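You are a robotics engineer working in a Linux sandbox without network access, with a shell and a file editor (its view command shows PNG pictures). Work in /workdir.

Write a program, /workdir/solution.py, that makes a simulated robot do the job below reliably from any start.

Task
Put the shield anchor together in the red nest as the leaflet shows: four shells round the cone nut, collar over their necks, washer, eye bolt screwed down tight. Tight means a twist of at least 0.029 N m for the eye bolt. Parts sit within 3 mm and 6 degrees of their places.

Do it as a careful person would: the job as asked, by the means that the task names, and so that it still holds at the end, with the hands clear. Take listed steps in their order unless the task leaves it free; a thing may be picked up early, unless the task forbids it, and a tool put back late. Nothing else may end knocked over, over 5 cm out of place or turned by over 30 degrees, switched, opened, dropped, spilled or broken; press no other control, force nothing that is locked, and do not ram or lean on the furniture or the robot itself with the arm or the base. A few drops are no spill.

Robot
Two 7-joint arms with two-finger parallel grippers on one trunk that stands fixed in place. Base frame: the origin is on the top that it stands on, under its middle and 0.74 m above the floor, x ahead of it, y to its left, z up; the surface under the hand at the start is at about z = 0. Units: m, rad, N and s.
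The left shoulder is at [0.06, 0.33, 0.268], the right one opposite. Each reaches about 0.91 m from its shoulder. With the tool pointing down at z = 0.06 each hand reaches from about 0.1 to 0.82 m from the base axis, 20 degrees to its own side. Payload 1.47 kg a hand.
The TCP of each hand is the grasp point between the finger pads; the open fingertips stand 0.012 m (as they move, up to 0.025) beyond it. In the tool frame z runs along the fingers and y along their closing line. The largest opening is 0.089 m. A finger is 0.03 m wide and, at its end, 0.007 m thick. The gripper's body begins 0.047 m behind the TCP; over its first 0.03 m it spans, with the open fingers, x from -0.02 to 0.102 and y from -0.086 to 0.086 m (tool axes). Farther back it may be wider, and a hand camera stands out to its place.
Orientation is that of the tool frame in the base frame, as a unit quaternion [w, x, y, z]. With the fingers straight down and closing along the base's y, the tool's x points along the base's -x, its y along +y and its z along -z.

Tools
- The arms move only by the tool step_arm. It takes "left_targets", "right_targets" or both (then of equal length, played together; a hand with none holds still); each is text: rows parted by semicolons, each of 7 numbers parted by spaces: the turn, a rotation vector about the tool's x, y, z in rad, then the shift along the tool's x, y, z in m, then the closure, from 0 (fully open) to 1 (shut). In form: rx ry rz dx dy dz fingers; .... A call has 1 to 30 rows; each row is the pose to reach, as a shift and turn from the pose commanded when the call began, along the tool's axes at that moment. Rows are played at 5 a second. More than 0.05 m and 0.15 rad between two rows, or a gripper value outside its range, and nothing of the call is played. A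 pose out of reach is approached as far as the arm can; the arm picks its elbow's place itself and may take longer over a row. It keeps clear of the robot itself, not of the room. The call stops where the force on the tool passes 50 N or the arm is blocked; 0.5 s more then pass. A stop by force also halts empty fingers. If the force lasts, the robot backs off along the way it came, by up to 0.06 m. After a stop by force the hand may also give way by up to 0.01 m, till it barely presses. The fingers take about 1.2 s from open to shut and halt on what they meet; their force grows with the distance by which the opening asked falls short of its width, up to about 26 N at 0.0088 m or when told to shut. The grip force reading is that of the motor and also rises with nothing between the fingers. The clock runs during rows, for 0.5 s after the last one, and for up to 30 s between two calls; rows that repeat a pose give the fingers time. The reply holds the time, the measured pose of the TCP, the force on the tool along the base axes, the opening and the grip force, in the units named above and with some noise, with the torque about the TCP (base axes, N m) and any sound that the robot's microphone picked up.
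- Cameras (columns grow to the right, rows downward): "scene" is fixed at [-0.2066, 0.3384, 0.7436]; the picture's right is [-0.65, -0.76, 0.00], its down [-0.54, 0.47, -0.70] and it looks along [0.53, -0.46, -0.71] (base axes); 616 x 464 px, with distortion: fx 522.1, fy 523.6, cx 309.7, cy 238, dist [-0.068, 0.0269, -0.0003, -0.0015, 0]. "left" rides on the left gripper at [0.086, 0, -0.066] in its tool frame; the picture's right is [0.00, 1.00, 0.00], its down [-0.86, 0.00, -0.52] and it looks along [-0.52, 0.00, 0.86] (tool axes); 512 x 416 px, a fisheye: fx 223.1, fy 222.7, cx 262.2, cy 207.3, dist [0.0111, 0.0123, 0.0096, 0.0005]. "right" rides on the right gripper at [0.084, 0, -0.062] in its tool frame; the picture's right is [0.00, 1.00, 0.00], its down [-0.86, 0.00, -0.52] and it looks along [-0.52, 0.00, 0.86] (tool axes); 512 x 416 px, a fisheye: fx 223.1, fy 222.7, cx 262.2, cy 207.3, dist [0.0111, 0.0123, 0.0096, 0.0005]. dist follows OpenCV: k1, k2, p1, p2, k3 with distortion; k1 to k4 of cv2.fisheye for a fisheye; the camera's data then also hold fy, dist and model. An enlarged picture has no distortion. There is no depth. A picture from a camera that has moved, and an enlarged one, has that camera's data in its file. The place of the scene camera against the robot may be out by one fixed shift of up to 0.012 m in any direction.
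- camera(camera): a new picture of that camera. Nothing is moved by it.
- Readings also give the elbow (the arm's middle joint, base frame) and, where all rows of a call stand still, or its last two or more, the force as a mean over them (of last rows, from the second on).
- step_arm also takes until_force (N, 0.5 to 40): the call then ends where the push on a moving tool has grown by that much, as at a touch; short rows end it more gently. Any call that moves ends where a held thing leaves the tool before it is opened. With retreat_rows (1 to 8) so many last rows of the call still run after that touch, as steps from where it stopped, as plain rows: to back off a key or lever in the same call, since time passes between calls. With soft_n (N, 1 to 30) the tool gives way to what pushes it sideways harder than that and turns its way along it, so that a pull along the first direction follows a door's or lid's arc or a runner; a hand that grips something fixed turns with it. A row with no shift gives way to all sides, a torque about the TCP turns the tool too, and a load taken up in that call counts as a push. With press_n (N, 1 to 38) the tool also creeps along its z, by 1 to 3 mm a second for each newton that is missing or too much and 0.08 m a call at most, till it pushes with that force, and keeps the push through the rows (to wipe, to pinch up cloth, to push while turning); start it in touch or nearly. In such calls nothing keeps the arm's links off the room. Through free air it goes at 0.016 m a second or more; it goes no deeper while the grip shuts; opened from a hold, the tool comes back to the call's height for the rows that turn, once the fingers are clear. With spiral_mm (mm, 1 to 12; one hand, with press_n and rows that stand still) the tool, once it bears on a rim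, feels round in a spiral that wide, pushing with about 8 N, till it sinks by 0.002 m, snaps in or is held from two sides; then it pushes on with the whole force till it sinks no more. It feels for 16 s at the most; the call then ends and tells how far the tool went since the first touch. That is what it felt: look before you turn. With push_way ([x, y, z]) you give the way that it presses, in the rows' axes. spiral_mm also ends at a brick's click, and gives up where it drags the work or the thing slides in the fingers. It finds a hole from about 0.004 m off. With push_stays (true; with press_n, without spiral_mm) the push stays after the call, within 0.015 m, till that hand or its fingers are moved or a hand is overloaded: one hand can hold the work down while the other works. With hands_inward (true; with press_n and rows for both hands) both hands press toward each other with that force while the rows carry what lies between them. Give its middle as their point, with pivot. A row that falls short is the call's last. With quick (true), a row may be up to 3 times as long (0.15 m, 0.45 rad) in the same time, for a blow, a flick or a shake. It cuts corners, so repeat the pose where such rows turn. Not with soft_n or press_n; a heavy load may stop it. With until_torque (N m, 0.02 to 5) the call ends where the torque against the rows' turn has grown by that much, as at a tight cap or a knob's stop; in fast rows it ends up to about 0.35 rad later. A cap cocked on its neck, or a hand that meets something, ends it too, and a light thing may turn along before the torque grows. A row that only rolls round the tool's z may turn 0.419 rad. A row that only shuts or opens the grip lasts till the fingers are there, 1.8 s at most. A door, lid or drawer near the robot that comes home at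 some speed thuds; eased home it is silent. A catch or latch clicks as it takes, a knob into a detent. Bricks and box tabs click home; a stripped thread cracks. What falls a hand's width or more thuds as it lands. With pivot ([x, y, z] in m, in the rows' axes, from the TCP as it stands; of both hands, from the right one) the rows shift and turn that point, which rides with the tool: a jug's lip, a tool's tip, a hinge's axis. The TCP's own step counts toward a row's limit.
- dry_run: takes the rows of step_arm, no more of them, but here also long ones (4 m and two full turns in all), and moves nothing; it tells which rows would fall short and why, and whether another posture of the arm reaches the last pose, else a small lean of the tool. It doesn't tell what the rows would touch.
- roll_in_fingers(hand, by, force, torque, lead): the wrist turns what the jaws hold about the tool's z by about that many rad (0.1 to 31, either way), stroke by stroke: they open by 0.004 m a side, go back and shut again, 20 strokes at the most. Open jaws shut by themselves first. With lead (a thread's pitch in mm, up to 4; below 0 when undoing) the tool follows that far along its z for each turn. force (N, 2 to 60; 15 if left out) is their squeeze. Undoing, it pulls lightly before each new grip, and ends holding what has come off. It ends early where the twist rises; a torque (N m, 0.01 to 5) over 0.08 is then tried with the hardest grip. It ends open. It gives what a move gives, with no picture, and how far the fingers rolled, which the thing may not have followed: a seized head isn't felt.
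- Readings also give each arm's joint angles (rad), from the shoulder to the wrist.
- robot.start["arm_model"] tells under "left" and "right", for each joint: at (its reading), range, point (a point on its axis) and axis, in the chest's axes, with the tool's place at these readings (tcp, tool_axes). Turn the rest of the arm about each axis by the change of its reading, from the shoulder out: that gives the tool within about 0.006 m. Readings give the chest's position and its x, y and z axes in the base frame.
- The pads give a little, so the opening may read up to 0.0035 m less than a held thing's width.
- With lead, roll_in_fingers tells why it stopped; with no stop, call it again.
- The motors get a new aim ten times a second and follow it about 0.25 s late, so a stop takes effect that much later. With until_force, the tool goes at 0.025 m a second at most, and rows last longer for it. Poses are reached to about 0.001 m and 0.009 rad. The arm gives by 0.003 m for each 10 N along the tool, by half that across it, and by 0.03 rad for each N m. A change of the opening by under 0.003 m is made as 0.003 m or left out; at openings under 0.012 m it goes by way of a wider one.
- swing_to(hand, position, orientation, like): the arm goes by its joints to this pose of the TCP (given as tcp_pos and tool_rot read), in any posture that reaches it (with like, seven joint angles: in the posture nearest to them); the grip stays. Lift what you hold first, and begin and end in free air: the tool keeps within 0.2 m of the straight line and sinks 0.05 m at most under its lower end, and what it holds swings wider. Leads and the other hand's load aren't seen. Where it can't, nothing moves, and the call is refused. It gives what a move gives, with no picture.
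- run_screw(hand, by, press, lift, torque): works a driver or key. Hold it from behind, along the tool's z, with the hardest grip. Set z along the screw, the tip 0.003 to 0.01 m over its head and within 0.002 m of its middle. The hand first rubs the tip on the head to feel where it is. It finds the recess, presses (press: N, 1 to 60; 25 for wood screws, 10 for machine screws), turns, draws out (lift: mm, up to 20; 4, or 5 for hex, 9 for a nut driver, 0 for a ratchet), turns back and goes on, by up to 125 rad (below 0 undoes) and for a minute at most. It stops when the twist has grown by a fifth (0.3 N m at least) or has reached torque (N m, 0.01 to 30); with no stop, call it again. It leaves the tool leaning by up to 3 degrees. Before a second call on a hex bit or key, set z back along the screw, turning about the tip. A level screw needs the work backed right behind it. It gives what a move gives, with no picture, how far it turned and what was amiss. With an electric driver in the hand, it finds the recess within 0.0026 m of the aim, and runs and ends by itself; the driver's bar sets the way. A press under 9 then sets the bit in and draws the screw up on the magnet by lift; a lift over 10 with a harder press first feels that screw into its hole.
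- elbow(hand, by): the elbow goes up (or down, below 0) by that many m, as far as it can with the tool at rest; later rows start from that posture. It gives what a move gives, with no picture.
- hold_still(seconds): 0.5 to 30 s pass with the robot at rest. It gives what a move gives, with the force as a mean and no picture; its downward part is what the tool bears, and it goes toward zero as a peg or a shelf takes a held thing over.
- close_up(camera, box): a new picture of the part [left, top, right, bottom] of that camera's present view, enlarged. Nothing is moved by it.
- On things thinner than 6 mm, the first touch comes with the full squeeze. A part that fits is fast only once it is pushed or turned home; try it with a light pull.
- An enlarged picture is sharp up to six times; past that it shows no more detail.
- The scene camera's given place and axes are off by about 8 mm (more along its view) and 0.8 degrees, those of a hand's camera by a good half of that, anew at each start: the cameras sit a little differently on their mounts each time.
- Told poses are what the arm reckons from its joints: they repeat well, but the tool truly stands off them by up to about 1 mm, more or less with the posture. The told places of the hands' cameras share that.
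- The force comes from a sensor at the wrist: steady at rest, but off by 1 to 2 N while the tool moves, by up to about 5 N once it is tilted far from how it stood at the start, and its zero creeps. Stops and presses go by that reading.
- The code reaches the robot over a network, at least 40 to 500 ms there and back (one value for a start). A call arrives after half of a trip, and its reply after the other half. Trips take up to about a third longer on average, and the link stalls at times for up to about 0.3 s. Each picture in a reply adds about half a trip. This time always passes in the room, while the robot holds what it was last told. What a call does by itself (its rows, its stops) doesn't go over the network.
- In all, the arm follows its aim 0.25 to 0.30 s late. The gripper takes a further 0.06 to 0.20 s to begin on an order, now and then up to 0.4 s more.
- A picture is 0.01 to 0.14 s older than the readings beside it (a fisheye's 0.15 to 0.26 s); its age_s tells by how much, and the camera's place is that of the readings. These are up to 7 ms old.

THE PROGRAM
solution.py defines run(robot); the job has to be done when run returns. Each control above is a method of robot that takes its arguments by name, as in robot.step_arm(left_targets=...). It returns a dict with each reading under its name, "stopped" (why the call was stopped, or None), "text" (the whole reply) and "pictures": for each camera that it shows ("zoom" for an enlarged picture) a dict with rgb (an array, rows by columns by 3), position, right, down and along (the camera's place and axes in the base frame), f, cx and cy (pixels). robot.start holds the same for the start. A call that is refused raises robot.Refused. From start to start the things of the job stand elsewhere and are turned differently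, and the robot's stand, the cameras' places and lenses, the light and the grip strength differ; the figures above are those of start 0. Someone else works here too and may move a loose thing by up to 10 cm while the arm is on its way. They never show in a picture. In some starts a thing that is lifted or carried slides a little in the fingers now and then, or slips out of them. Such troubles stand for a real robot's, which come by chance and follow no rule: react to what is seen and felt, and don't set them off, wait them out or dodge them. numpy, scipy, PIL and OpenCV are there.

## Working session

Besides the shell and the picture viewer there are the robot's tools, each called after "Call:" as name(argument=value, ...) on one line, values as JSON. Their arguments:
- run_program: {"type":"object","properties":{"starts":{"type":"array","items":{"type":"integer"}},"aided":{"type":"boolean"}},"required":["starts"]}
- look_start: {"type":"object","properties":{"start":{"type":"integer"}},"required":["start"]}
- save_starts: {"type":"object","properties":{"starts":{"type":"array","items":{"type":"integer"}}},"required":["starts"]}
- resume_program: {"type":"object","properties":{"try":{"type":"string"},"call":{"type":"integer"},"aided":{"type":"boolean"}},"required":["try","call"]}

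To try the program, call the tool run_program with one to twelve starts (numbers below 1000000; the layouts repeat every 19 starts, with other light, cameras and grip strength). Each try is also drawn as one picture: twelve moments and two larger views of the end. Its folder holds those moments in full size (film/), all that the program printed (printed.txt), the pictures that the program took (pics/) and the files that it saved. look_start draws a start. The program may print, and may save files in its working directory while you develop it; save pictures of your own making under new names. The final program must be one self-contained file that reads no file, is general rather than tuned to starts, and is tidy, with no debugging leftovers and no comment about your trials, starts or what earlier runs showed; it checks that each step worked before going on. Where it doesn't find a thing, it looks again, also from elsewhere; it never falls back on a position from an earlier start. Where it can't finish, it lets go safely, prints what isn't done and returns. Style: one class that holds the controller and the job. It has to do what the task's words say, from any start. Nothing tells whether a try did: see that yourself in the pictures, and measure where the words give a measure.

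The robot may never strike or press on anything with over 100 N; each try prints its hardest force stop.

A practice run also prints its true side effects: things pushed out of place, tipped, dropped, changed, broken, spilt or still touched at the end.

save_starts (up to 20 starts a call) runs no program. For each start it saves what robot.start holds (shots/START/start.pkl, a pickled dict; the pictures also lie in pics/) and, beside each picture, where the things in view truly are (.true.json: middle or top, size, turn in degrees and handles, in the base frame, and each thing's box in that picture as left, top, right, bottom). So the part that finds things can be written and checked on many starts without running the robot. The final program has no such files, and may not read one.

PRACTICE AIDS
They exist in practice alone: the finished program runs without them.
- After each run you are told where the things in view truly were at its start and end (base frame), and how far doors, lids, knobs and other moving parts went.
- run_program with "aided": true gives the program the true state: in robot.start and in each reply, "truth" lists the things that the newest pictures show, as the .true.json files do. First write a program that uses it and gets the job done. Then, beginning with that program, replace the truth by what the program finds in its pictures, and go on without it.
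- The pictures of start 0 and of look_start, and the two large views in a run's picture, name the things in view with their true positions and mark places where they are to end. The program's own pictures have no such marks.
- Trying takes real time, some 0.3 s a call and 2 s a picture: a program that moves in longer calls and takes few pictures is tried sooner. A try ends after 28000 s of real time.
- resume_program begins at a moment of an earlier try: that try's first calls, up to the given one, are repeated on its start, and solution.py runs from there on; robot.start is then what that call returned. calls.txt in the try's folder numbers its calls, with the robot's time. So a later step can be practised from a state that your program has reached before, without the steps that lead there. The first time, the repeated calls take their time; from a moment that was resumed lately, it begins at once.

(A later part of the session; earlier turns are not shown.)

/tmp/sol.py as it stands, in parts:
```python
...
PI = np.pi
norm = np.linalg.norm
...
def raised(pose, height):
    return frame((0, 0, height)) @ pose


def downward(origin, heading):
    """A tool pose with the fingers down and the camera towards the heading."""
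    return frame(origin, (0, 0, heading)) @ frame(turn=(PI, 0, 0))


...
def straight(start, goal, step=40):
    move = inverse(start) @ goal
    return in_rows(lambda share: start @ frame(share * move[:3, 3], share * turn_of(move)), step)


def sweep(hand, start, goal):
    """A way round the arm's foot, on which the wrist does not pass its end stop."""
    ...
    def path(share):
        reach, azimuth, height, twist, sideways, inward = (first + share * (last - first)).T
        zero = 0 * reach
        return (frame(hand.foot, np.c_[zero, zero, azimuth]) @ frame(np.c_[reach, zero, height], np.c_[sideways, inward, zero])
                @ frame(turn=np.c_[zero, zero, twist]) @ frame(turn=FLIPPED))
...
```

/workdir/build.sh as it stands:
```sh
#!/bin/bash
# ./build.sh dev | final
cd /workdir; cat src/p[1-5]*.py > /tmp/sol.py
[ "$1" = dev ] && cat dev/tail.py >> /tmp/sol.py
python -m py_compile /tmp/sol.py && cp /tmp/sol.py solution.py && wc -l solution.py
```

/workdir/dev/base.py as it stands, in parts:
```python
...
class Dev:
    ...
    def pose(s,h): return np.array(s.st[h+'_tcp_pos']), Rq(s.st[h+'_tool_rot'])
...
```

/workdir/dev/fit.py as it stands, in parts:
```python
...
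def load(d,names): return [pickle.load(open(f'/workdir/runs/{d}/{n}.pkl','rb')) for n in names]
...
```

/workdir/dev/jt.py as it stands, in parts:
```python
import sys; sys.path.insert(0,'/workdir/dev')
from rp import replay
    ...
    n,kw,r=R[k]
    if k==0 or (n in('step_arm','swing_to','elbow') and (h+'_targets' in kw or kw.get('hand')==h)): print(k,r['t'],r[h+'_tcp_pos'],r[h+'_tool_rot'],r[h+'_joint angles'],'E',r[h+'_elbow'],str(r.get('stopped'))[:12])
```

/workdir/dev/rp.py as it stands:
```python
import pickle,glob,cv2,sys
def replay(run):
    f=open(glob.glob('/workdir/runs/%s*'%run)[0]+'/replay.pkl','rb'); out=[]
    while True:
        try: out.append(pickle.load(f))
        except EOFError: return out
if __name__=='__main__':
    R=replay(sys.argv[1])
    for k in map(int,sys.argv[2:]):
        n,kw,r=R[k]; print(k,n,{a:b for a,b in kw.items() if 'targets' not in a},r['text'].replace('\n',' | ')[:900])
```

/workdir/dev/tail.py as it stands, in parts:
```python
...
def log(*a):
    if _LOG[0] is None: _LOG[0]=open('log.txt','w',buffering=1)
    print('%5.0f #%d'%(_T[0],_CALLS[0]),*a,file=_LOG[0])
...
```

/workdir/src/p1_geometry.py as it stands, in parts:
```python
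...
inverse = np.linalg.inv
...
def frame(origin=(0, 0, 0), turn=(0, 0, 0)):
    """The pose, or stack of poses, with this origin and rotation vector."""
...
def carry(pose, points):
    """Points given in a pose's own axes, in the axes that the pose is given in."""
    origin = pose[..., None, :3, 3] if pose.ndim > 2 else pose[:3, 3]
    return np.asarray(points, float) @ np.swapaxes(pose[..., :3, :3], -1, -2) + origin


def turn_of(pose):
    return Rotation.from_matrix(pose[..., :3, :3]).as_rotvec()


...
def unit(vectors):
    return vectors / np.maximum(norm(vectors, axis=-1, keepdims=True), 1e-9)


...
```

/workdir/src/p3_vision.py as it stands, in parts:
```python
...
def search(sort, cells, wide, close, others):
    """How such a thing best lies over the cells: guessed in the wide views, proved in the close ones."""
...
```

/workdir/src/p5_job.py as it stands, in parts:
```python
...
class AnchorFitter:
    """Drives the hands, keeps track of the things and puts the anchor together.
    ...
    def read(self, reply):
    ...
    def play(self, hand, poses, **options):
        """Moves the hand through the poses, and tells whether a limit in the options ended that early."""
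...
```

```bash
cd /workdir; cat > dev/t_ik.py <<'E'
import sys,pickle,glob; sys.path.insert(0,'/workdir/dev')
import numpy as np
from rp import replay
exec(open('/workdir/src/p1_geometry.py').read())
np.set_printoptions(precision=3,suppress=True,linewidth=200)
def fk(m,q):
    T=np.eye(4); P=[];A=[]
    for p,a,d in zip(np.array(m['point']),np.array(m['axis']),q-np.array(m['at'])):
        P.append(carry(T,p)); A.append(T[:3,:3]@a)
        T=T@frame(p,unit(a)*d)@frame(-p)
    H=frame(m['tcp']); H[:3,:3]=np.array(m['tool_axes']).T
    return T@H,np.array(P),np.array(A)
def track(m,q,goal,wr=1.,W=np.ones(7)):
    for _ in range(3):
        H,P,A=fk(m,q)
        J=np.r_[np.cross(A,H[:3,3]-P).T,A.T]
        e=np.r_[goal[:3,3]-H[:3,3],turn_of(goal@inverse(H))]
        q=q+W*(np.linalg.pinv(J*W)@e)
    return q
def moves(run):
    R=replay(run); M=R[0][2]['arm_model']; last=R[0][2]
    for n,kw,r in R[1:]:
        if n=='step_arm':
            for h in('left','right'):
                if h+'_targets' in kw and not r['stopped']:
                    rows=np.array([x.split() for x in kw[h+'_targets'].split(';')],float)
                    if np.abs(rows[-1,:3]).max()>.3 or np.abs(rows[-1,3:6]).max()>.08:
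                        yield h,M[h],np.array(last[h+'_joint angles']),rows,np.array(r[h+'_joint angles']),np.array(r[h+'_elbow'])
        if 'left_joint angles' in r: last=r
if __name__=='__main__':
  for h,m,q0,rows,q1,E in list(moves(sys.argv[1]))[:40]:
    H=fk(m,q0)[0]; q=q0
    for row in rows: q=track(m,q,H@frame(row[3:6],row[:3]))
    print(h,q1,'err',q-q1,'elbow err',1000*(fk(m,q)[1][3]-fk(m,q1)[1][3]))
E
python dev/t_ik.py 023_start1; python - <<'E'
import pickle,glob
for s in range(19):
    r=pickle.load(open('/workdir/shots/%d/start.pkl'%s,'rb'))
    print(s,r['left_tcp_pos'],r['left_joint angles'],r['left_elbow'],'|',r['right_tcp_pos'],r['right_joint angles'],r['right_elbow'])
E
```

```text
left [ 0.606 -0.724 -0.447  2.34  -0.293  1.477 -0.429] err [ 0.005 -0.002 -0.004 -0.001 -0.001  0.003 -0.   ] elbow err [ 0.269  0.987 -0.305]
left [-0.143 -0.871 -0.131  2.485 -0.099  1.522  1.346] err [-0.008  0.001  0.004  0.001  0.004 -0.001 -0.002] elbow err [ 0.359 -1.701  0.14 ]
right [ 0.049 -0.415  0.017  2.196  0.007  1.36  -0.654] err [ 0.008  0.001 -0.006 -0.002 -0.003  0.001 -0.002] elbow err [ 0.333 -0.856  0.072]
right [-0.576 -0.871  0.143  2.484  0.113  1.525  1.077] err [-0.01  -0.005  0.007  0.002  0.003  0.002  0.001] elbow err [ 0.373  2.554 -0.994]
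left [ 0.707 -0.798 -0.339  2.419 -0.237  1.492 -0.363] err [-0.004  0.002  0.005 -0.001  0.001  0.001  0.   ] elbow err [-0.275 -0.87   0.319]
left [ 1.274 -0.768 -0.475  2.363 -0.321  1.492 -1.55 ] err [ 0.006 -0.004 -0.002  0.003 -0.005 -0.001  0.002] elbow err [ 0.763  1.078 -0.672]
right [ 0.241 -0.737 -0.019  2.424 -0.017  1.454 -0.613] err [-0.003 -0.001 -0.001  0.003  0.005 -0.    -0.011] elbow err [-0.481  0.391 -0.233]
right [ 0.771 -0.668 -0.134  2.382 -0.08   1.426 -1.829] err [-0.001  0.001  0.003 -0.002 -0.002 -0.003  0.006] elbow err [0.009 0.491 0.196]
left [ 0.421 -0.815 -0.262  2.442 -0.187  1.496  0.173] err [ 0.015 -0.003 -0.005  0.001 -0.007  0.003  0.011] elbow err [ 0.834  2.932 -0.52 ]
left [-0.154 -0.871 -0.12   2.487 -0.094  1.522  1.344] err [-0.004  0.003 -0.001 -0.001  0.001  0.001 -0.002] elbow err [ 0.64  -0.549  0.473]
right [-0.012 -0.784  0.026  2.452  0.021  1.47  -0.073] err [ 0.004  0.004 -0.001 -0.003 -0.002  0.004 -0.004] elbow err [ 1.03  -0.701  0.72 ]
right [-0.585 -0.871  0.147  2.485  0.115  1.527  1.07 ] err [ 0.012 -0.002 -0.007  0.001 -0.008 -0.002  0.013] elbow err [-1.865 -1.916 -0.342]
left [ 0.515 -0.688  0.07   2.396  0.042  1.435  0.562] err [-0.012 -0.003  0.005  0.002  0.007 -0.002 -0.008] elbow err [-1.732 -1.415 -0.494]
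right [ 0.068 -0.752  0.375  2.388  0.25   1.478  0.328] err [-0.01  -0.006  0.004  0.002  0.009 -0.001 -0.014] elbow err [-1.419  1.802 -1.021]
left [-0.148 -0.867 -0.129  2.487 -0.096  1.522  1.342] err [ 0.009 -0.004 -0.003 -0.    -0.006  0.001  0.009] elbow err [-1.05   1.801 -0.707]
right [-0.578 -0.864  0.141  2.485  0.115  1.52   1.072] err [ 0.007 -0.009 -0.002  0.003 -0.006  0.002  0.011] elbow err [-2.439 -0.038 -1.639]
left [ 0.81  -0.375  0.026  2.55   0.01   0.969 -0.065] err [-0.002 -0.003  0.001  0.004  0.002 -0.004  0.002] elbow err [-0.683  0.463 -0.164]
left [ 1.009 -0.213  0.136  2.522  0.038  0.824 -0.417] err [ 0.013 -0.001 -0.011 -0.     0.     0.006 -0.002] elbow err [0.459 0.645 0.005]
left [ 1.002 -0.017  0.147  2.623  0.035  0.518 -0.466] err [ 0.007 -0.    -0.009  0.001 -0.009 -0.006  0.012] elbow err [0.049 0.147 0.019]
left [ 0.696 -0.019  0.225  2.367  0.002  0.789  1.435] err [-0.016 -0.     0.013 -0.004  0.005  0.006  0.004] elbow err [0.021 0.06  0.006]
right [-0.332 -0.332  0.639  2.332  0.216  1.084  1.227] err [-0.017 -0.     0.016 -0.006  0.008  0.008 -0.006] elbow err [ 0.491  1.56  -0.189]
left [ 0.044 -0.899 -0.237  2.48  -0.19   1.543  1.47 ] err [ 0.001 -0.001 -0.007  0.002 -0.001  0.001 -0.002] elbow err [-0.144  0.541 -0.179]
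right [-0.553 -0.873  0.129  2.487  0.099  1.524  1.093] err [-0.019 -0.     0.012 -0.001  0.008  0.002 -0.007] elbow err [ 2.265  3.511 -0.092]
left [ 0.284 -1.005  0.274  2.943  0.251  1.197  2.101] err [-0.001  0.005  0.005 -0.004  0.001 -0.001  0.003] elbow err [ 0.755 -0.648  0.965]
left [ 0.789 -0.407 -0.014  2.295 -0.009  1.253  0.363] err [ 0.035 -0.002 -0.028  0.002 -0.011 -0.002  0.017] elbow err [ 2.285  3.158 -0.183]
left [ 0.927 -0.037 -0.047  2.264  0.002  0.909 -0.686] err [ 0.044  0.    -0.043 -0.002 -0.006  0.004 -0.005] elbow err [ 0.388  0.263 -0.007]
right [-0.342 -0.365  0.613  2.211  0.215  1.241  1.222] err [ 0.021  0.001 -0.017  0.003 -0.002  0.     0.   ] elbow err [-0.584 -1.972  0.232]
left [ 0.225 -0.716 -0.208  2.487 -0.136  1.358  0.902] err [-0.051  0.009  0.039  0.003  0.024 -0.006 -0.031] elbow err [ 0.072 -9.983  1.597]
left [-0.066 -0.873 -0.175  2.482 -0.136  1.529  1.388] err [-0.007 -0.006  0.001  0.003  0.003 -0.     0.005] elbow err [-1.423 -1.496 -1.231]
right [-0.553 -0.867  0.127  2.484  0.099  1.525  1.094] err [-0.017 -0.004  0.012  0.002  0.007 -0.001 -0.008] elbow err [ 1.303  3.803 -0.886]
right [ 0.222 -0.07   0.553  2.178  0.042  1.028 -0.106] err [-0.018 -0.004  0.016  0.003  0.004 -0.002 -0.003] elbow err [-1.136  0.066  0.057]
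right [ 0.473  0.307  0.791  1.943 -0.26   0.991 -0.367] err [ 0.028 -0.004 -0.028 -0.006  0.011  0.005 -0.005] elbow err [-2.014  1.686  0.123]
right [ 0.276 -0.204  0.656  2.395  0.155  0.918 -0.744] err [-0.058 -0.011  0.056  0.001  0.021 -0.003 -0.015] elbow err [-3.77   2.649 -0.608]
left [ 0.26  -0.288  0.122  2.21   0.035  1.223  1.408] err [ 0.008 -0.001 -0.012  0.002 -0.001 -0.004  0.003] elbow err [-0.12   0.953 -0.023]
left [-0.073 -0.883 -0.175  2.489 -0.134  1.527  1.395] err [-0.002  0.002  0.005 -0.004  0.001  0.004 -0.002] elbow err [ 0.571 -0.498  0.476]
right [-0.492 -0.771  0.298  2.494  0.204  1.403  0.618] err [ 0.031  0.003 -0.023  0.003 -0.013 -0.006  0.008] elbow err [-2.403 -5.904  0.775]
right [-0.735 -0.894  0.237  2.484  0.19   1.541  0.976] err [ 0.009 -0.002 -0.003  0.    -0.008 -0.     0.013] elbow err [-1.706 -1.165 -0.325]
left [ 0.887 -1.197 -0.202  2.943 -0.19   1.388 -0.024] err [-0.006  0.01   0.005 -0.005  0.007 -0.    -0.005] elbow err [-0.46  -2.293  2.522]
left [ 1.042 -1.178 -0.171  2.735 -0.155  1.578 -0.176] err [-0.001  0.005  0.    -0.001  0.    -0.002  0.001] elbow err [ 0.127 -0.882  1.305]
left [ 0.044 -0.909 -0.18   2.513 -0.141  1.531  1.25 ] err [ 0.013  0.001 -0.009 -0.003 -0.007  0.001  0.007] elbow err [0.392 3.038 0.082]
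0 [0.3982, 0.2354, 0.2703] [0.635, -0.452, -0.305, 2.332, -0.14, 1.246, -2.74] [0.002, 0.3921, 0.553] | [0.3699, -0.1274, 0.3169] [1.103, -0.414, -0.428, 2.149, -0.171, 1.375, -2.402] [0.046, -0.406, 0.556]
1 [0.4049, 0.224, 0.2794] [1.422, -0.693, -0.866, 2.251, -0.517, 1.408, -2.361] [0.076, 0.495, 0.515] | [0.4855, -0.0907, 0.2897] [0.422, 0.031, 0.093, 1.826, -0.003, 1.285, -2.628] [0.1139, -0.3, 0.5591]
2 [0.3877, 0.2537, 0.2965] [1.395, -0.831, -0.815, 2.264, -0.571, 1.527, -2.337] [0.0641, 0.526, 0.492] | [0.4578, -0.0668, 0.2698] [0.49, 0.0, 0.093, 1.92, 0.0, 1.222, -2.559] [0.1039, -0.3011, 0.5608]
3 [0.4301, 0.1713, 0.2582] [0.679, -0.251, -0.25, 2.208, -0.066, 1.178, -2.679] [0.05, 0.355, 0.564] | [0.4244, -0.1846, 0.2604] [1.424, -0.48, -0.892, 2.22, -0.387, 1.262, -2.426] [0.0849, -0.441, 0.5429]
4 [0.3436, 0.1877, 0.3406] [0.915, -0.586, -0.323, 2.217, -0.178, 1.487, -2.485] [0.0, 0.4361, 0.54] | [0.4252, -0.1832, 0.2728] [1.424, -0.476, -0.878, 2.185, -0.375, 1.295, -2.429] [0.0851, -0.44, 0.5439]
5 [0.5142, 0.0225, 0.2505] [0.187, 0.278, 0.469, 1.658, -0.133, 1.236, -2.456] [0.1788, 0.2829, 0.537] | [0.3671, -0.2823, 0.313] [1.236, -0.871, -0.712, 2.285, -0.524, 1.585, -2.421] [0.0271, -0.5289, 0.4869]
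6 [0.3898, 0.2492, 0.3421] [1.44, -0.798, -0.78, 2.124, -0.531, 1.637, -2.344] [0.073, 0.5169, 0.4991] | [0.4563, -0.0819, 0.2712] [0.464, -0.033, 0.094, 1.955, 0.002, 1.218, -2.583] [0.0959, -0.307, 0.563]
7 [0.4815, 0.3502, 0.2565] [-0.998, -0.284, 0.864, 2.143, 0.234, 1.192, 2.899] [0.0671, 0.2671, 0.5589] | [0.39, -0.0352, 0.3085] [0.658, -0.126, 0.066, 1.948, 0.009, 1.319, -2.421] [0.0699, -0.318, 0.5651]
8 [0.4789, 0.4099, 0.3199] [-1.407, -0.401, 1.019, 1.957, 0.339, 1.41, 2.662] [0.09, 0.235, 0.548] | [0.3871, -0.061, 0.3365] [0.66, -0.188, 0.026, 1.932, 0.005, 1.396, -2.456] [0.0559, -0.331, 0.5661]
9 [0.4936, 0.3552, 0.2522] [-1.569, 0.85, 1.906, 2.053, -0.792, 1.484, -2.564] [0.1102, 0.539, 0.4739] | [0.3806, -0.0916, 0.3045] [0.806, -0.272, -0.147, 2.1, -0.04, 1.312, -2.466] [0.046, -0.356, 0.564]
10 [0.3817, 0.0879, 0.3323] [0.836, -0.262, -0.166, 2.011, -0.044, 1.391, -2.456] [0.0491, 0.355, 0.564] | [0.4332, -0.2702, 0.2647] [1.447, -0.744, -0.997, 2.227, -0.614, 1.415, -2.435] [0.082, -0.5109, 0.5029]
11 [0.3653, 0.1419, 0.3145] [1.072, -0.456, -0.415, 2.189, -0.182, 1.379, -2.412] [0.0372, 0.4152, 0.552] | [0.436, -0.1547, 0.2843] [1.452, -0.36, -0.883, 2.094, -0.286, 1.292, -2.461] [0.0922, -0.406, 0.554]
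12 [0.4606, 0.2313, 0.2837] [1.316, -0.396, -0.922, 2.1, -0.325, 1.304, -2.618] [0.0792, 0.4219, 0.551] | [0.433, -0.1637, 0.2541] [1.45, -0.384, -0.913, 2.187, -0.321, 1.215, -2.452] [0.0921, -0.4139, 0.552]
13 [0.4266, 0.1794, 0.2931] [0.684, -0.29, -0.258, 2.14, -0.075, 1.281, -2.684] [0.0409, 0.3618, 0.563] | [0.3846, -0.2574, 0.3446] [1.3, -0.75, -0.716, 2.142, -0.464, 1.607, -2.428] [0.0482, -0.5042, 0.5089]
14 [0.3475, 0.3054, 0.356] [0.977, -0.808, -0.545, 2.211, -0.384, 1.655, -2.594] [-0.0191, 0.4949, 0.5031] | [0.559, -0.0391, 0.2697] [0.105, 0.396, 0.538, 1.463, -0.204, 1.339, -2.485] [0.2109, -0.2868, 0.521]
15 [0.4356, 0.2433, 0.2612] [1.347, -0.56, -0.932, 2.231, -0.459, 1.3, -2.513] [0.0721, 0.466, 0.533] | [0.4708, -0.1381, 0.2547] [0.422, -0.07, 0.014, 2.042, 0.0, 1.169, -2.705] [0.0889, -0.3162, 0.5641]
16 [0.3541, 0.2974, 0.3375] [0.984, -0.794, -0.562, 2.257, -0.391, 1.592, -2.583] [-0.0149, 0.494, 0.5049] | [0.3874, -0.056, 0.2849] [0.616, -0.171, 0.075, 2.061, 0.014, 1.255, -2.457] [0.059, -0.3259, 0.566]
17 [0.3376, 0.4438, 0.3524] [-0.929, -0.656, 0.365, 2.213, 0.218, 1.553, 2.501] [-0.0092, 0.207, 0.5299] | [0.4545, 0.0869, 0.2551] [0.761, 0.342, 0.063, 1.522, -0.023, 1.278, -2.314] [0.1654, -0.2259, 0.5261]
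18 [0.3756, 0.1097, 0.3101] [1.052, -0.347, -0.375, 2.128, -0.129, 1.34, -2.414] [0.05, 0.386, 0.56] | [0.3803, -0.2631, 0.355] [1.297, -0.764, -0.7, 2.121, -0.464, 1.646, -2.429] [0.0459, -0.5072, 0.5071]
```

```bash
cd /workdir; cat > dev/t_ik2.py <<'E'
from t_ik import *
for d in sorted(glob.glob('/workdir/runs/023_*')+glob.glob('/workdir/runs/020_*')):
    run=d.split('/')[-1]; 
    import rp
    f=open(d+'/replay.pkl','rb'); R=[]
    while True:
        try: R.append(pickle.load(f))
        except EOFError: break
    M=R[0][2]['arm_model']; out=[]
    for h,s in(('left',1),('right',-1)):
        best=[]
        for k,(n,kw,r) in enumerate(R):
            if h+'_joint angles' in r and (k==0 or n=='step_arm'):
                H,P,A=fk(M[h],np.array(r[h+'_joint angles'])); c=P[4]+A[4]*((P[3]-P[4])@A[4])
                best.append((s*c[1],k,1000*P[3],1000*c,'blocked' in str(r.get('stopped'))))
        b=max(best,key=lambda t:t[0]); out.append('%s #%d E%s C%s %s'%(h[0],b[1],b[2].round(),b[3].round(),[round(1000*x[0]) for x in best if x[4]][:3]))
    print(run,*out)
E
cd dev; python t_ik2.py
```

```text
020_start0 l #3 E[-56. 404. 264.] C[-46. 397. 341.] [] r #7 E[ -19. -452.  260.] C[  -3. -453.  336.] []
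020_start18 l #401 E[ -1. 473. 254.] C[ 17. 477. 329.] [] r #1 E[  46. -506.  239.] C[  65. -536.  308.] []
020_start2 l #0 E[ 64. 526. 224.] C[ 96. 553. 289.] [] r #7 E[ -70. -382.  263.] C[ -63. -372.  339.] []
020_start5 l #7 E[-93. 334. 255.] C[-91. 316. 330.] [] r #77 E[  68. -626.   33.] C[ 114. -688.   31.] []
023_start0 l #302 E[-52. 481. 231.] C[-38. 477. 307.] [] r #304 E[ -42. -491.  229.] C[ -26. -488.  305.] []
023_start1 l #646 E[ 23. 559. 186.] C[ 48. 590. 253.] [551, 539, 550] r #649 E[ -30. -439.  262.] C[ -16. -438.  338.] [179, 181, 186]
023_start10 l #8 E[-21. 452. 259.] C[ -5. 453. 335.] [] r #0 E[  82. -512.  235.] C[ 118. -539.  297.] []
023_start11 l #219 E[-36. 493. 230.] C[  7. 491. 295.] [] r #13 E[  44. -507.  238.] C[  69. -519.  311.] []
023_start12 l #260 E[118. 542. 200.] C[154. 561. 267.] [] r #19 E[  42. -506.  239.] C[  67. -517.  312.] []
023_start18 l #265 E[-53. 491. 223.] C[-22. 475. 292.] [] r #408 E[  62. -584.  156.] C[ 112. -641.  170.] []
023_start3 l #8 E[-33. 435. 263.] C[-19. 433. 339.] [] r #19 E[  37. -502.  242.] C[  61. -512.  315.] []
023_start4 l #0 E[ -0. 436. 272.] C[ 13. 443. 348.] [] r #367 E[ 114. -568.  170.] C[ 166. -622.  191.] []
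023_start6 l #183 E[ 12. 607.  97.] C[ 42. 611. 169.] [] r #13 E[ -39. -428.  263.] C[ -26. -425.  340.] []
023_start7 l #7 E[-33. 434. 263.] C[-20. 433. 339.] [] r #12 E[ -32. -439.  261.] C[ -19. -438.  338.] []
023_start8 l #424 E[ 34. 500. 243.] C[ 57. 510. 316.] [] r #426 E[  54. -514.  234.] C[  80. -526.  306.] []
023_start9 l #0 E[110. 539. 206.] C[144. 582. 261.] [576, 578, 576] r #5 E[ -50. -358.  275.] C[ -37. -358.  351.] [232, 232, 232]
```

View /workdir/start0/pics/000_scene.png

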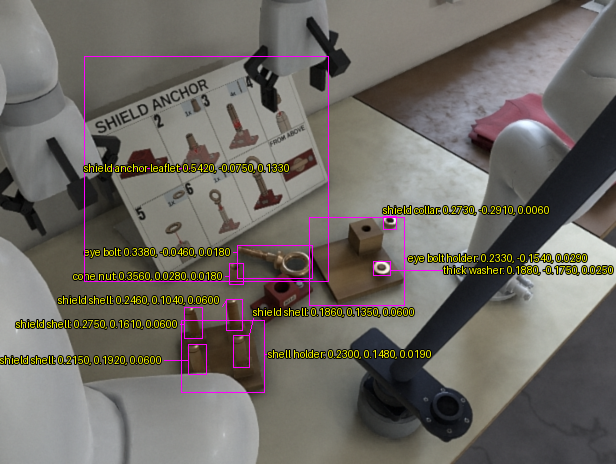

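```bash
cd /workdir; cat > dev/t_ik3.py <<'E'
from t_ik import *
np.set_printoptions(precision=0)
HOME=np.array([-0.57,-0.87,0.14,2.48,0.11,1.52,1.08])
for s in range(19):
    r=pickle.load(open('/workdir/shots/%d/start.pkl'%s,'rb')); out=[]
    for h,sd in(('left',1),('right',-1)):
        m=r['arm_model'][h]; q=np.array(r[h+'_joint angles']); H=fk(m,q)[0]
        for z in np.linspace(H[2,3],max(H[2,3],.320-.268),5): G=H.copy(); G[2,3]=z; q=track(m,q,G)
        F=[fk(m,q+t*(HOME-q)) for t in np.linspace(0,1,21)]
        p=np.array([f[0][:3,3] for f in F])*1000+(0,0,268); e=np.array([f[1][3] for f in F])*1000
        out.append('%s zmin %.0f at %s xmax %.0f ymax %.0f tilt %.0f elbow %.0f end %s'%(h[0],p[:,2].min(),p[p[:,2].argmin(),:2],p[:,0].max(),(sd*p[:,1]).max(),max(np.degrees(np.arccos(-f[0][2,2])) for f in F),(sd*e[:,1]).max(),p[-1]))
    print(s,*out)
E
cd dev; python t_ik3.py
```

```text
0 l zmin 312 at [282. 410.] xmax 398 ymax 410 tilt nan elbow 393 end [282. 410. 312.] r zmin 312 at [ 282. -410.] xmax 375 ymax 410 tilt nan elbow 411 end [ 282. -410.  312.]
1 l zmin 312 at [282. 410.] xmax 405 ymax 410 tilt 5 elbow 492 end [282. 410. 312.] r zmin 312 at [ 282. -410.] xmax 485 ymax 410 tilt nan elbow 327 end [ 282. -410.  312.]
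2 l zmin 312 at [282. 410.] xmax 388 ymax 410 tilt 4 elbow 522 end [282. 410. 312.] r zmin 312 at [ 283. -410.] xmax 459 ymax 410 tilt nan elbow 329 end [ 283. -410.  312.]
3 l zmin 312 at [282. 410.] xmax 430 ymax 410 tilt nan elbow 364 end [282. 410. 312.] r zmin 312 at [ 282. -410.] xmax 424 ymax 410 tilt 6 elbow 450 end [ 282. -410.  312.]
4 l zmin 312 at [283. 410.] xmax 345 ymax 410 tilt 2 elbow 436 end [283. 410. 312.] r zmin 312 at [ 282. -410.] xmax 425 ymax 410 tilt 6 elbow 449 end [ 282. -410.  312.]
5 l zmin 312 at [282. 410.] xmax 515 ymax 410 tilt 6 elbow 312 end [282. 410. 312.] r zmin 312 at [ 283. -410.] xmax 367 ymax 410 tilt nan elbow 528 end [ 283. -410.  312.]
6 l zmin 312 at [282. 410.] xmax 390 ymax 410 tilt 4 elbow 517 end [282. 410. 312.] r zmin 312 at [ 283. -410.] xmax 457 ymax 410 tilt nan elbow 330 end [ 283. -410.  312.]
7 l zmin 312 at [283. 410.] xmax 482 ymax 410 tilt 5 elbow 263 end [283. 410. 312.] r zmin 312 at [ 282. -410.] xmax 408 ymax 410 tilt 1 elbow 340 end [ 282. -410.  312.]
8 l zmin 312 at [283. 410.] xmax 479 ymax 417 tilt nan elbow 235 end [283. 410. 312.] r zmin 312 at [ 283. -410.] xmax 400 ymax 410 tilt 1 elbow 346 end [ 283. -410.  312.]
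9 l zmin 189 at [389. 385.] xmax 494 ymax 427 tilt 39 elbow 523 end [282. 410. 312.] r zmin 312 at [ 282. -410.] xmax 390 ymax 410 tilt 2 elbow 366 end [ 282. -410.  312.]
10 l zmin 312 at [283. 410.] xmax 391 ymax 410 tilt 2 elbow 367 end [283. 410. 312.] r zmin 312 at [ 282. -410.] xmax 433 ymax 410 tilt nan elbow 505 end [ 282. -410.  312.]
11 l zmin 312 at [283. 410.] xmax 369 ymax 410 tilt 3 elbow 417 end [283. 410. 312.] r zmin 312 at [ 283. -410.] xmax 436 ymax 410 tilt 7 elbow 429 end [ 283. -410.  312.]
12 l zmin 312 at [282. 410.] xmax 461 ymax 410 tilt 7 elbow 433 end [282. 410. 312.] r zmin 312 at [ 283. -410.] xmax 433 ymax 410 tilt 7 elbow 435 end [ 283. -410.  312.]
13 l zmin 312 at [282. 410.] xmax 427 ymax 410 tilt 3 elbow 368 end [282. 410. 312.] r zmin 312 at [ 282. -410.] xmax 384 ymax 410 tilt 4 elbow 504 end [ 282. -410.  312.]
14 l zmin 312 at [282. 410.] xmax 348 ymax 410 tilt 2 elbow 495 end [282. 410. 312.] r zmin 312 at [ 282. -410.] xmax 559 ymax 410 tilt nan elbow 314 end [ 282. -410.  312.]
15 l zmin 312 at [282. 410.] xmax 436 ymax 410 tilt 6 elbow 466 end [282. 410. 312.] r zmin 312 at [ 282. -410.] xmax 471 ymax 410 tilt 1 elbow 333 end [ 282. -410.  312.]
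16 l zmin 312 at [282. 410.] xmax 354 ymax 410 tilt 2 elbow 494 end [282. 410. 312.] r zmin 312 at [ 283. -410.] xmax 401 ymax 410 tilt 0 elbow 342 end [ 283. -410.  312.]
17 l zmin 312 at [282. 410.] xmax 338 ymax 444 tilt 1 elbow 221 end [282. 410. 312.] r zmin 312 at [ 282. -410.] xmax 486 ymax 410 tilt 1 elbow 327 end [ 282. -410.  312.]
18 l zmin 312 at [282. 410.] xmax 383 ymax 410 tilt 3 elbow 395 end [282. 410. 312.] r zmin 312 at [ 282. -410.] xmax 380 ymax 410 tilt 3 elbow 506 end [ 282. -410.  312.]/workdir/dev/t_ik3.py:11: RuntimeWarning: invalid value encountered in arccos
  out.append('%s zmin %.0f at %s xmax %.0f ymax %.0f tilt %.0f elbow %.0f end %s'%(h[0],p[:,2].min(),p[p[:,2].argmin(),:2],p[:,0].max(),(sd*p[:,1]).max(),max(np.degrees(np.arccos(-f[0][2,2])) for f in F),(sd*e[:,1]).max(),p[-1]))
```

```bash
cd /workdir; cat > dev/hooks.py <<'E'
def main(robot):
    a=AnchorFitter(robot)
    HOME=[-0.57,-0.87,0.14,2.48,0.11,1.52,1.08]
    for hand in a.hands:
        a.play(hand, straight(hand.pose, raised(hand.pose, max(0, 320 - hand.pose[2, 3]))))
    for hand in a.hands:
        goal=downward((280, 410 * hand.side, 310), hand.side * PI / 2)
        x,y,z,w=Rotation.from_matrix(goal[:3,:3]).as_quat()
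        for k in range(2):
            try:
                r=robot.swing_to(hand=hand.name,position=list(goal[:3,3]/1000),orientation=[w,x,y,z],like=HOME); a.read(r); print(r['text']); break
            except robot.Refused as e:
                print('refused',e)
                r=robot.elbow(hand=hand.name,by=0.2); a.read(r); print(r['text'])
E
./build.sh dev
```

```text
1439 solution.py
```

Call:
run_program(starts=[9])

```text
start 9: the program ran to its end; ended at 12 s after 4 calls; force stops 0; side effects: none; picture: runs/024_start9/film.png
truly, at the start (base frame, m): cone nut middle [0.43, 0.047, 0.018], turned 81.0 degrees; shield shell middle [0.3, 0.249, 0.06], turned 165.0 degrees; shield shell middle [0.284, 0.187, 0.06], turned 165.0 degrees; shield shell middle [0.366, 0.232, 0.06], turned 165.0 degrees; shield shell middle [0.349, 0.17, 0.06], turned 165.0 degrees; shield collar middle [0.368, -0.1, 0.006], turned 69.0 degrees; thick washer middle [0.151, -0.138, 0.025], turned -103.0 degrees; eye bolt middle [0.091, -0.151, 0.018], turned -21.0 degrees; shield anchor leaflet middle [0.588, -0.001, 0.133], turned -93.0 degrees; shell holder middle [0.325, 0.21, 0.019], turned -105.0 degrees; eye bolt holder middle [0.193, -0.113, 0.029], turned -103.0 degrees
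truly, at the end (base frame, m): cone nut middle [0.43, 0.047, 0.018], turned 81.0 degrees; shield shell middle [0.3, 0.249, 0.06], turned 165.0 degrees; shield shell middle [0.284, 0.187, 0.06], turned 165.0 degrees; shield shell middle [0.366, 0.232, 0.06], turned 165.0 degrees; shield shell middle [0.349, 0.17, 0.06], turned 165.0 degrees; shield collar middle [0.368, -0.1, 0.006], turned 69.0 degrees; thick washer middle [0.151, -0.138, 0.025], turned -103.0 degrees; eye bolt middle [0.091, -0.151, 0.018], turned -21.0 degrees; shell holder middle [0.325, 0.21, 0.019], turned -105.0 degrees; eye bolt holder middle [0.193, -0.113, 0.029], turned -103.0 degrees
t: 6.9
left_tcp_pos: [0.2802, 0.41, 0.3094]
left_tool_rot: [0.0, 0.708, 0.707, 0.001]
left_wrist_force: [-0.2, 0.0, -0.1]
left_ft_torque: [-0.01, -0.03, 0.0]
left_gripper_width: 0.0888
left_finger_force: 0.0
left_joint angles: [-0.567, -0.876, 0.14, 2.491, 0.106, 1.518, 1.087]
left_elbow: [-0.0981, 0.2211, 0.4959]
right_tcp_pos: [0.3806, -0.0918, 0.3198]
right_tool_rot: [0.0, -0.001, 1.0, 0.0]
right_wrist_force: [-0.1, 0.4, 0.0]
right_ft_torque: [-0.07, -0.01, 0.0]
right_gripper_width: 0.0888
right_finger_force: 0.0
right_joint angles: [0.806, -0.274, -0.145, 2.058, -0.04, 1.356, -2.468]
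right_elbow: [0.045, -0.356, 0.5639]
chest position: [0.0001, -0.0, 0.268]
chest axes: [[1.0, 0.0, 0.0], [0.0, 1.0, 0.0], [0.0, 0.0, 1.0]]
t: 11.7
left_tcp_pos: [0.2803, 0.41, 0.3095]
left_tool_rot: [-0.001, 0.708, 0.707, 0.002]
left_wrist_force: [-0.2, 0.0, -0.1]
left_ft_torque: [0.0, -0.04, 0.0]
left_gripper_width: 0.0888
left_finger_force: 0.1
left_joint angles: [-0.567, -0.876, 0.14, 2.491, 0.106, 1.518, 1.086]
left_elbow: [-0.0981, 0.2211, 0.4959]
right_tcp_pos: [0.2796, -0.4097, 0.3101]
right_tool_rot: [0.002, -0.705, 0.709, -0.001]
right_wrist_force: [0.3, 0.5, 0.1]
right_ft_torque: [-0.08, 0.05, 0.01]
right_gripper_width: 0.0888
right_finger_force: 0.0
right_joint angles: [-0.585, -0.878, 0.147, 2.489, 0.115, 1.525, 1.08]
right_elbow: [-0.096, -0.218, 0.4949]
chest position: [0.0001, -0.0, 0.268]
chest axes: [[1.0, 0.0, 0.0], [0.0, 1.0, 0.0], [0.0, 0.0, 1.0]]
t=12 real=15 cpu=1
```

```bash
cd /workdir; cat > dev/t_ik4.py <<'E'
from t_ik import *
import re
np.set_printoptions(precision=0)
HOME=np.array([-0.57,-0.87,0.14,2.48,0.11,1.52,1.08])
for d in sorted(glob.glob('/workdir/runs/023_*')+glob.glob('/workdir/runs/020_start5')):
    f=open(d+'/replay.pkl','rb'); R=[]
    while True:
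        try: R.append(pickle.load(f))
        except EOFError: break
    M=R[0][2]['arm_model']; print(d[-10:])
    plans=[(int(re.search(r'#(\d+)',l).group(1)),l.strip()) for l in open(d+'/log.txt') if ' plan ' in l]
    for h,s in(('left',1),('right',-1)):
        q=None; ev=[]; cur=(0,)
        for k,(n,kw,r) in enumerate(R):
            if n=='step_arm' and h+'_targets' in kw:
                qt=np.array(r[h+'_joint angles'])
                if q is not None:
                    rows=np.array([x.split() for x in kw[h+'_targets'].split(';')],float); H=fk(M[h],q)[0]
                    if not r['stopped'] and (np.abs(rows[-1,:3]).max()>.1 or np.abs(rows[-1,3:6]).max()>.03):
                        for row in rows:
                            q=track(M[h],q,H@frame(row[3:6],row[:3]))
                            Hh,P,A=fk(M[h],q); c=P[4]+A[4]*((P[3]-P[4])@A[4])
                            cur=max(cur,(1000*max(s*P[3][1],s*c[1]),k,1000*P[3],1000*c,1000*Hh[:3,3]+(0,0,268),np.degrees(np.arccos(np.clip(-Hh[2,2],-1,1)))),key=lambda t:t[0])
                    q=track(M[h],q,fk(M[h],qt)[0])
                if norm(np.array(r[h+'_tcp_pos'])-(.28,.41*s,.31))<.003:
                    if q is not None and cur[0]>470: print('   ',h,'%.0f #%d'%cur[:2],*cur[2:5],'tilt %.0f'%cur[5],'drift %.2f'%norm(q-HOME),[p for c,p in plans if c<=cur[1] and h in p][-1:])
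                    q=HOME.copy(); cur=(0,)
E
cd dev; python t_ik4.py
```

```text
020_start5
    right 621 #78 [ 112. -567.  172.] [ 164. -621.  193.] [ 361. -233.  199.] tilt 90 drift 0.20 ['97 #54   plan right cost 0.93 gap 30.0 open 0 polar [316.2  18.  200.   93.7  89.8   5.8]']
    right 654 #418 [  96. -596.  128.] [ 146. -654.  142.] [ 361. -233.  200.] tilt 90 drift 0.27 ['652 #394   plan right cost 0.93 gap 30.0 open 0 polar [316.2  18.  200.   93.7  89.8   5.8]']
023_start0
    left 476 #242 [-75. 476. 222.] [-70. 457. 297.] [185. 136. 240.] tilt 0 drift 0.22 ['398 #241   plan left cost 1.75 gap 2.7 open 0 polar [400.9 -59.4 135.1  59.4  -0.   -0. ]']
    left 477 #302 [-56. 477. 231.] [-42. 471. 308.] [240. 170. 270.] tilt 0 drift 0.16 ['437 #264   plan left cost 1.39 gap 30.0 open 89 polar [346.4 -25.7 271.2  85.7  -0.   -0. ]']
    right 477 #304 [ -56. -477.  231.] [ -42. -472.  307.] [ 240. -170.  270.] tilt 0 drift 0.15 ['440 #266   plan right cost 1.38 gap 30.0 open 89 polar [340.8  23.7 271.2 -83.7  -0.    0. ]']
023_start1
    left 480 #234 [-150.  480.  148.] [-145.  464.  223.] [179. 208. 180.] tilt 0 drift 0.02 ['460 #231   plan left cost 2.99 gap 24.1 open 20 polar [166.5 -49.1 121.4 -30.3  -0.1   0.1]']
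    left 477 #268 [-150.  477.  151.] [-144.  460.  226.] [182. 209. 181.] tilt 0 drift 0.02 ['545 #265   plan left cost 3.50 gap 23.9 open 20 polar [166.4 -49.  121.4 -30.2  -0.1   0.1]']
    left 490 #302 [-146.  490.  144.] [-142.  472.  219.] [174. 206. 174.] tilt 0 drift 0.03 ['633 #299   plan left cost 3.99 gap 24.1 open 20 polar [166.5 -49.  121.3 -30.2  -0.1   0.1]']
    left 497 #343 [-142.  497.  141.] [-138.  480.  216.] [169. 203. 172.] tilt 0 drift 0.03 ['726 #338   plan left cost 4.25 gap 23.9 open 20 polar [166.2 -49.5 121.5 -29.7  -0.1  -0. ]']
    left 501 #429 [-139.  501.  140.] [-129.  476.  213.] [168. 204. 126.] tilt 1 drift 0.51 ['900 #416   plan left cost 5.22 gap 22.3 open 20 polar [165.9 -49.5 121.3 -29.8  -0.3  -0.4]']
    right 577 #382 [ -97. -534.  149.] [ -94. -577.  213.] [ 280. -410.  310.] tilt 0 drift 3.81 ['808 #374   plan right cost 5.26 gap 24.2 open 20 polar [ 545.2   78.5  121.5 -157.7    0.1    0. ]']
23_start10
23_start11
    right 474 #361 [ 178. -440.  250.] [ 237. -474.  287.] [ 362. -233.  199.] tilt 90 drift 1.40 ['538 #339   plan right cost 0.93 gap 30.0 open 0 polar [316.2  18.  200.   93.7  89.8   5.8]']
23_start12
    left 674 #463 [ 33. 626.  15.] [ 93. 674.  21.] [401. 172. 228.] tilt 68 drift 4.06 ['827 #439   plan left cost 0.88 gap 30.0 open 0 polar [422.5 -39.9 200.  -57.5 -75.9 -48.3]']
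    right 611 #117 [   4. -572.  165.] [  31. -611.  226.] [ 342. -333.  278.] tilt 0 drift 3.81 ['182 #95   plan right cost 0.47 gap 30.0 open 0 polar [431.2  60.3 135.4  29.8  -0.   -0. ]']
23_start18
    right 572 #368 [  28. -572.  170.] [  -7. -552.  236.] [ -20. -152.  149.] tilt 1 drift 4.23 ['589 #366   plan right cost 0.60 gap 30.0 open 30 polar [193.2 113.8  32.9  48.8  -0.8   0.7]']
023_start3
023_start4
023_start6
    left 505 #182 [-149.  505.  120.] [-144.  480.  193.] [159. 209. 125.] tilt 0 drift 0.36 ['280 #169   plan left cost 2.73 gap 15.7 open 20 polar [156.9 -50.8 121.6 -28.5  -0.1  -0.1]']
023_start7
023_start8
023_start9
```

```bash
cd /workdir; cat > dev/t_ik5.py <<'E'
from t_ik import *
for f in ('p2_models','p4_motion'): exec(open('/workdir/src/%s.py'%f).read())
np.set_printoptions(precision=0)
HOME=np.array([-0.57,-0.87,0.14,2.48,0.11,1.52,1.08])
r=pickle.load(open('/workdir/shots/0/start.pkl','rb')); m=r['arm_model']['left']
hand=Record(side=1,foot=np.array([60,330,0.]),twist=1.08)
park=downward((280,410,310),PI/2)
def out(goal):
    q=HOME.copy(); b=0
    for p in sweep(hand,park,goal):
        p=p.copy(); p[:3,3]=(p[:3,3]-(0,0,268))/1000; q=track(m,q,p)
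        Hh,P,A=fk(m,q); c=P[4]+A[4]*((P[3]-P[4])@A[4]); b=max(b,1000*max(P[3][1],c[1]))
    return b
for heading in (1.2,1.45,1.7,1.95):
  for z in (200,300):
    print(heading,z,*['%s'%np.array([out(frame((x,y,z),(0,0,-heading))@frame(turn=(0,-PI/2,0))@downward((0,0,0),0)) for y in (-50,10,70,130)]) for x in (270,320,370)])
for tw in (-2.2,-1.7,-1,0,1):
    print('twist',tw,*['%s'%np.array([out(downward((60+r*np.cos(az),330+r*np.sin(az),140),az+tw)) for az in (-1.9,-1.4,-.9,-.4,0)]) for r in (170,250,350,450)])
E
cd dev; python t_ik5.py; grep -h "plan left" ../runs/023_*/log.txt | awk '{print}' | grep -v " -\?0\.[0-9]\? *-\?0\.[0-9 ]\?\]" | grep -E "[0-9]{2}\.[0-9] +-?[0-9]+\.[0-9 ]\]" | head -20
```

```text
1.2 200 [492. 553. 627. 460.] [519. 580. 630. 641.] [545. 594. 634. 654.]
1.2 300 [512. 570. 624. 479.] [530. 582. 623. 634.] [546. 589. 626. 651.]
1.45 200 [581. 618. 643. 628.] [590. 619. 646. 655.] [591. 619. 642. 657.]
1.45 300 [579. 614. 640. 611.] [581. 611. 640. 643.] [579. 606. 632. 640.]
1.7 200 [590. 615. 638. 646.] [495. 565. 610. 631.] [436. 464. 495. 550.]
1.7 300 [560. 603. 631. 633.] [488. 543. 593. 613.] [439. 469. 499. 535.]
1.95 200 [450. 486. 538. 589.] [416. 436. 452. 459.] [392. 404. 412. 416.]
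1.95 300 [456. 495. 542. 584.] [420. 443. 464. 479.] [395. 408. 418. 422.]
twist -2.2 [582. 585. 570. 542. 513.] [492. 477. 467. 455. 457.] [399. 384. 374. 369. 378.] [349. 342. 338. 337. 348.]
twist -1.7 [587. 580. 552. 508. 473.] [492. 471. 451. 431. 424.] [394. 375. 363. 357. 363.] [343. 335. 331. 331. 341.]
twist -1 [594. 569. 523. 461. 416.] [498. 463. 429. 399. 381.] [388. 363. 348. 340. 343.] [334. 325. 321. 322. 333.]
twist 0 [594. 543. 475. 398. 334.] [506. 447. 395. 352. 323.] [389. 347. 325. 317. 320.] [320. 310. 306. 313. 334.]
twist 1 [576. 503. 417. 330. 264.] [506. 424. 353. 302. 271.] [400. 332. 300. 293. 298.] [305. 292. 292. 314. 338.]
  750 #418   plan left cost 0.88 gap 30.0 open 0 polar [422.5 -39.9 200.  -57.5 -75.9 -48.3]
 1053 #515   plan left cost 0.30 gap 30.0 open 0 polar [422.3 -52.8 129.9  82.8  19.9  -2.5]
 1378 #687   plan left cost 0.93 gap 30.0 open 0 polar [316.2 -18.  200.  -93.7 -89.8   5.8]
  565 #323   plan left cost 1.04 gap 6.7 open 30 polar [388.9 -81.   30.4 -16.8 -27.4   8.4]
  574 #327   plan left cost 1.00 gap 5.5 open 30 polar [388.1 -80.7  30.5 -17.1 -27.3   8.8]
  598 #342   plan left cost 0.93 gap 30.0 open 0 polar [316.2 -18.  200.  -93.7 -89.8   5.8]
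  415 #245   plan left cost 0.57 gap 24.9 open 41 polar [399.  -88.1  30.8  39.7 -12.9  15.4]
  423 #249   plan left cost 0.45 gap 23.8 open 41 polar [400.3 -88.2  30.8  45.  -14.2  15.6]
  628 #356   plan left cost 0.59 gap 10.2 open 30 polar [392.8 -64.9  36.9  31.2  19.3  -4. ]
  797 #420   plan left cost 1.12 gap 11.3 open 30 polar [393.7 -64.8  34.6  31.3  19.5  22.6]
  804 #424   plan left cost 0.89 gap 12.1 open 30 polar [396.2 -65.   34.4  31.6  20.1  21.7]
  827 #439   plan left cost 0.88 gap 30.0 open 0 polar [422.5 -39.9 200.  -57.5 -75.9 -48.3]
  391 #251   plan left cost 0.74 gap 12.0 open 41 polar [390.7 -84.5  30.3  64.4 -18.2   8.7]
  399 #255   plan left cost 0.60 gap 12.3 open 41 polar [390.7 -84.4  30.3  67.9 -19.3   8.2]
  420 #270   plan left cost 0.30 gap 30.0 open 0 polar [419.3 -52.5 130.2  82.5 -19.9   2.6]
  530 #339   plan left cost 0.88 gap 30.0 open 0 polar [422.5 -39.9 200.  -57.5 -75.9 -48.3]
  537 #338   plan left cost 0.88 gap 30.0 open 0 polar [422.5 -39.9 200.  -57.5 -75.9 -48.3]
  708 #409   plan left cost 0.77 gap 14.4 open 30 polar [420.7 -38.6  35.  -84.2 -18.3  12.7]
  717 #413   plan left cost 0.63 gap 12.9 open 30 polar [420.1 -38.7  35.2 -84.6 -17.2  13. ]
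  831 #465   plan left cost 0.88 gap 30.0 open 0 polar [422.5 -39.9 200.  -57.5 -75.9 -48.3]
```

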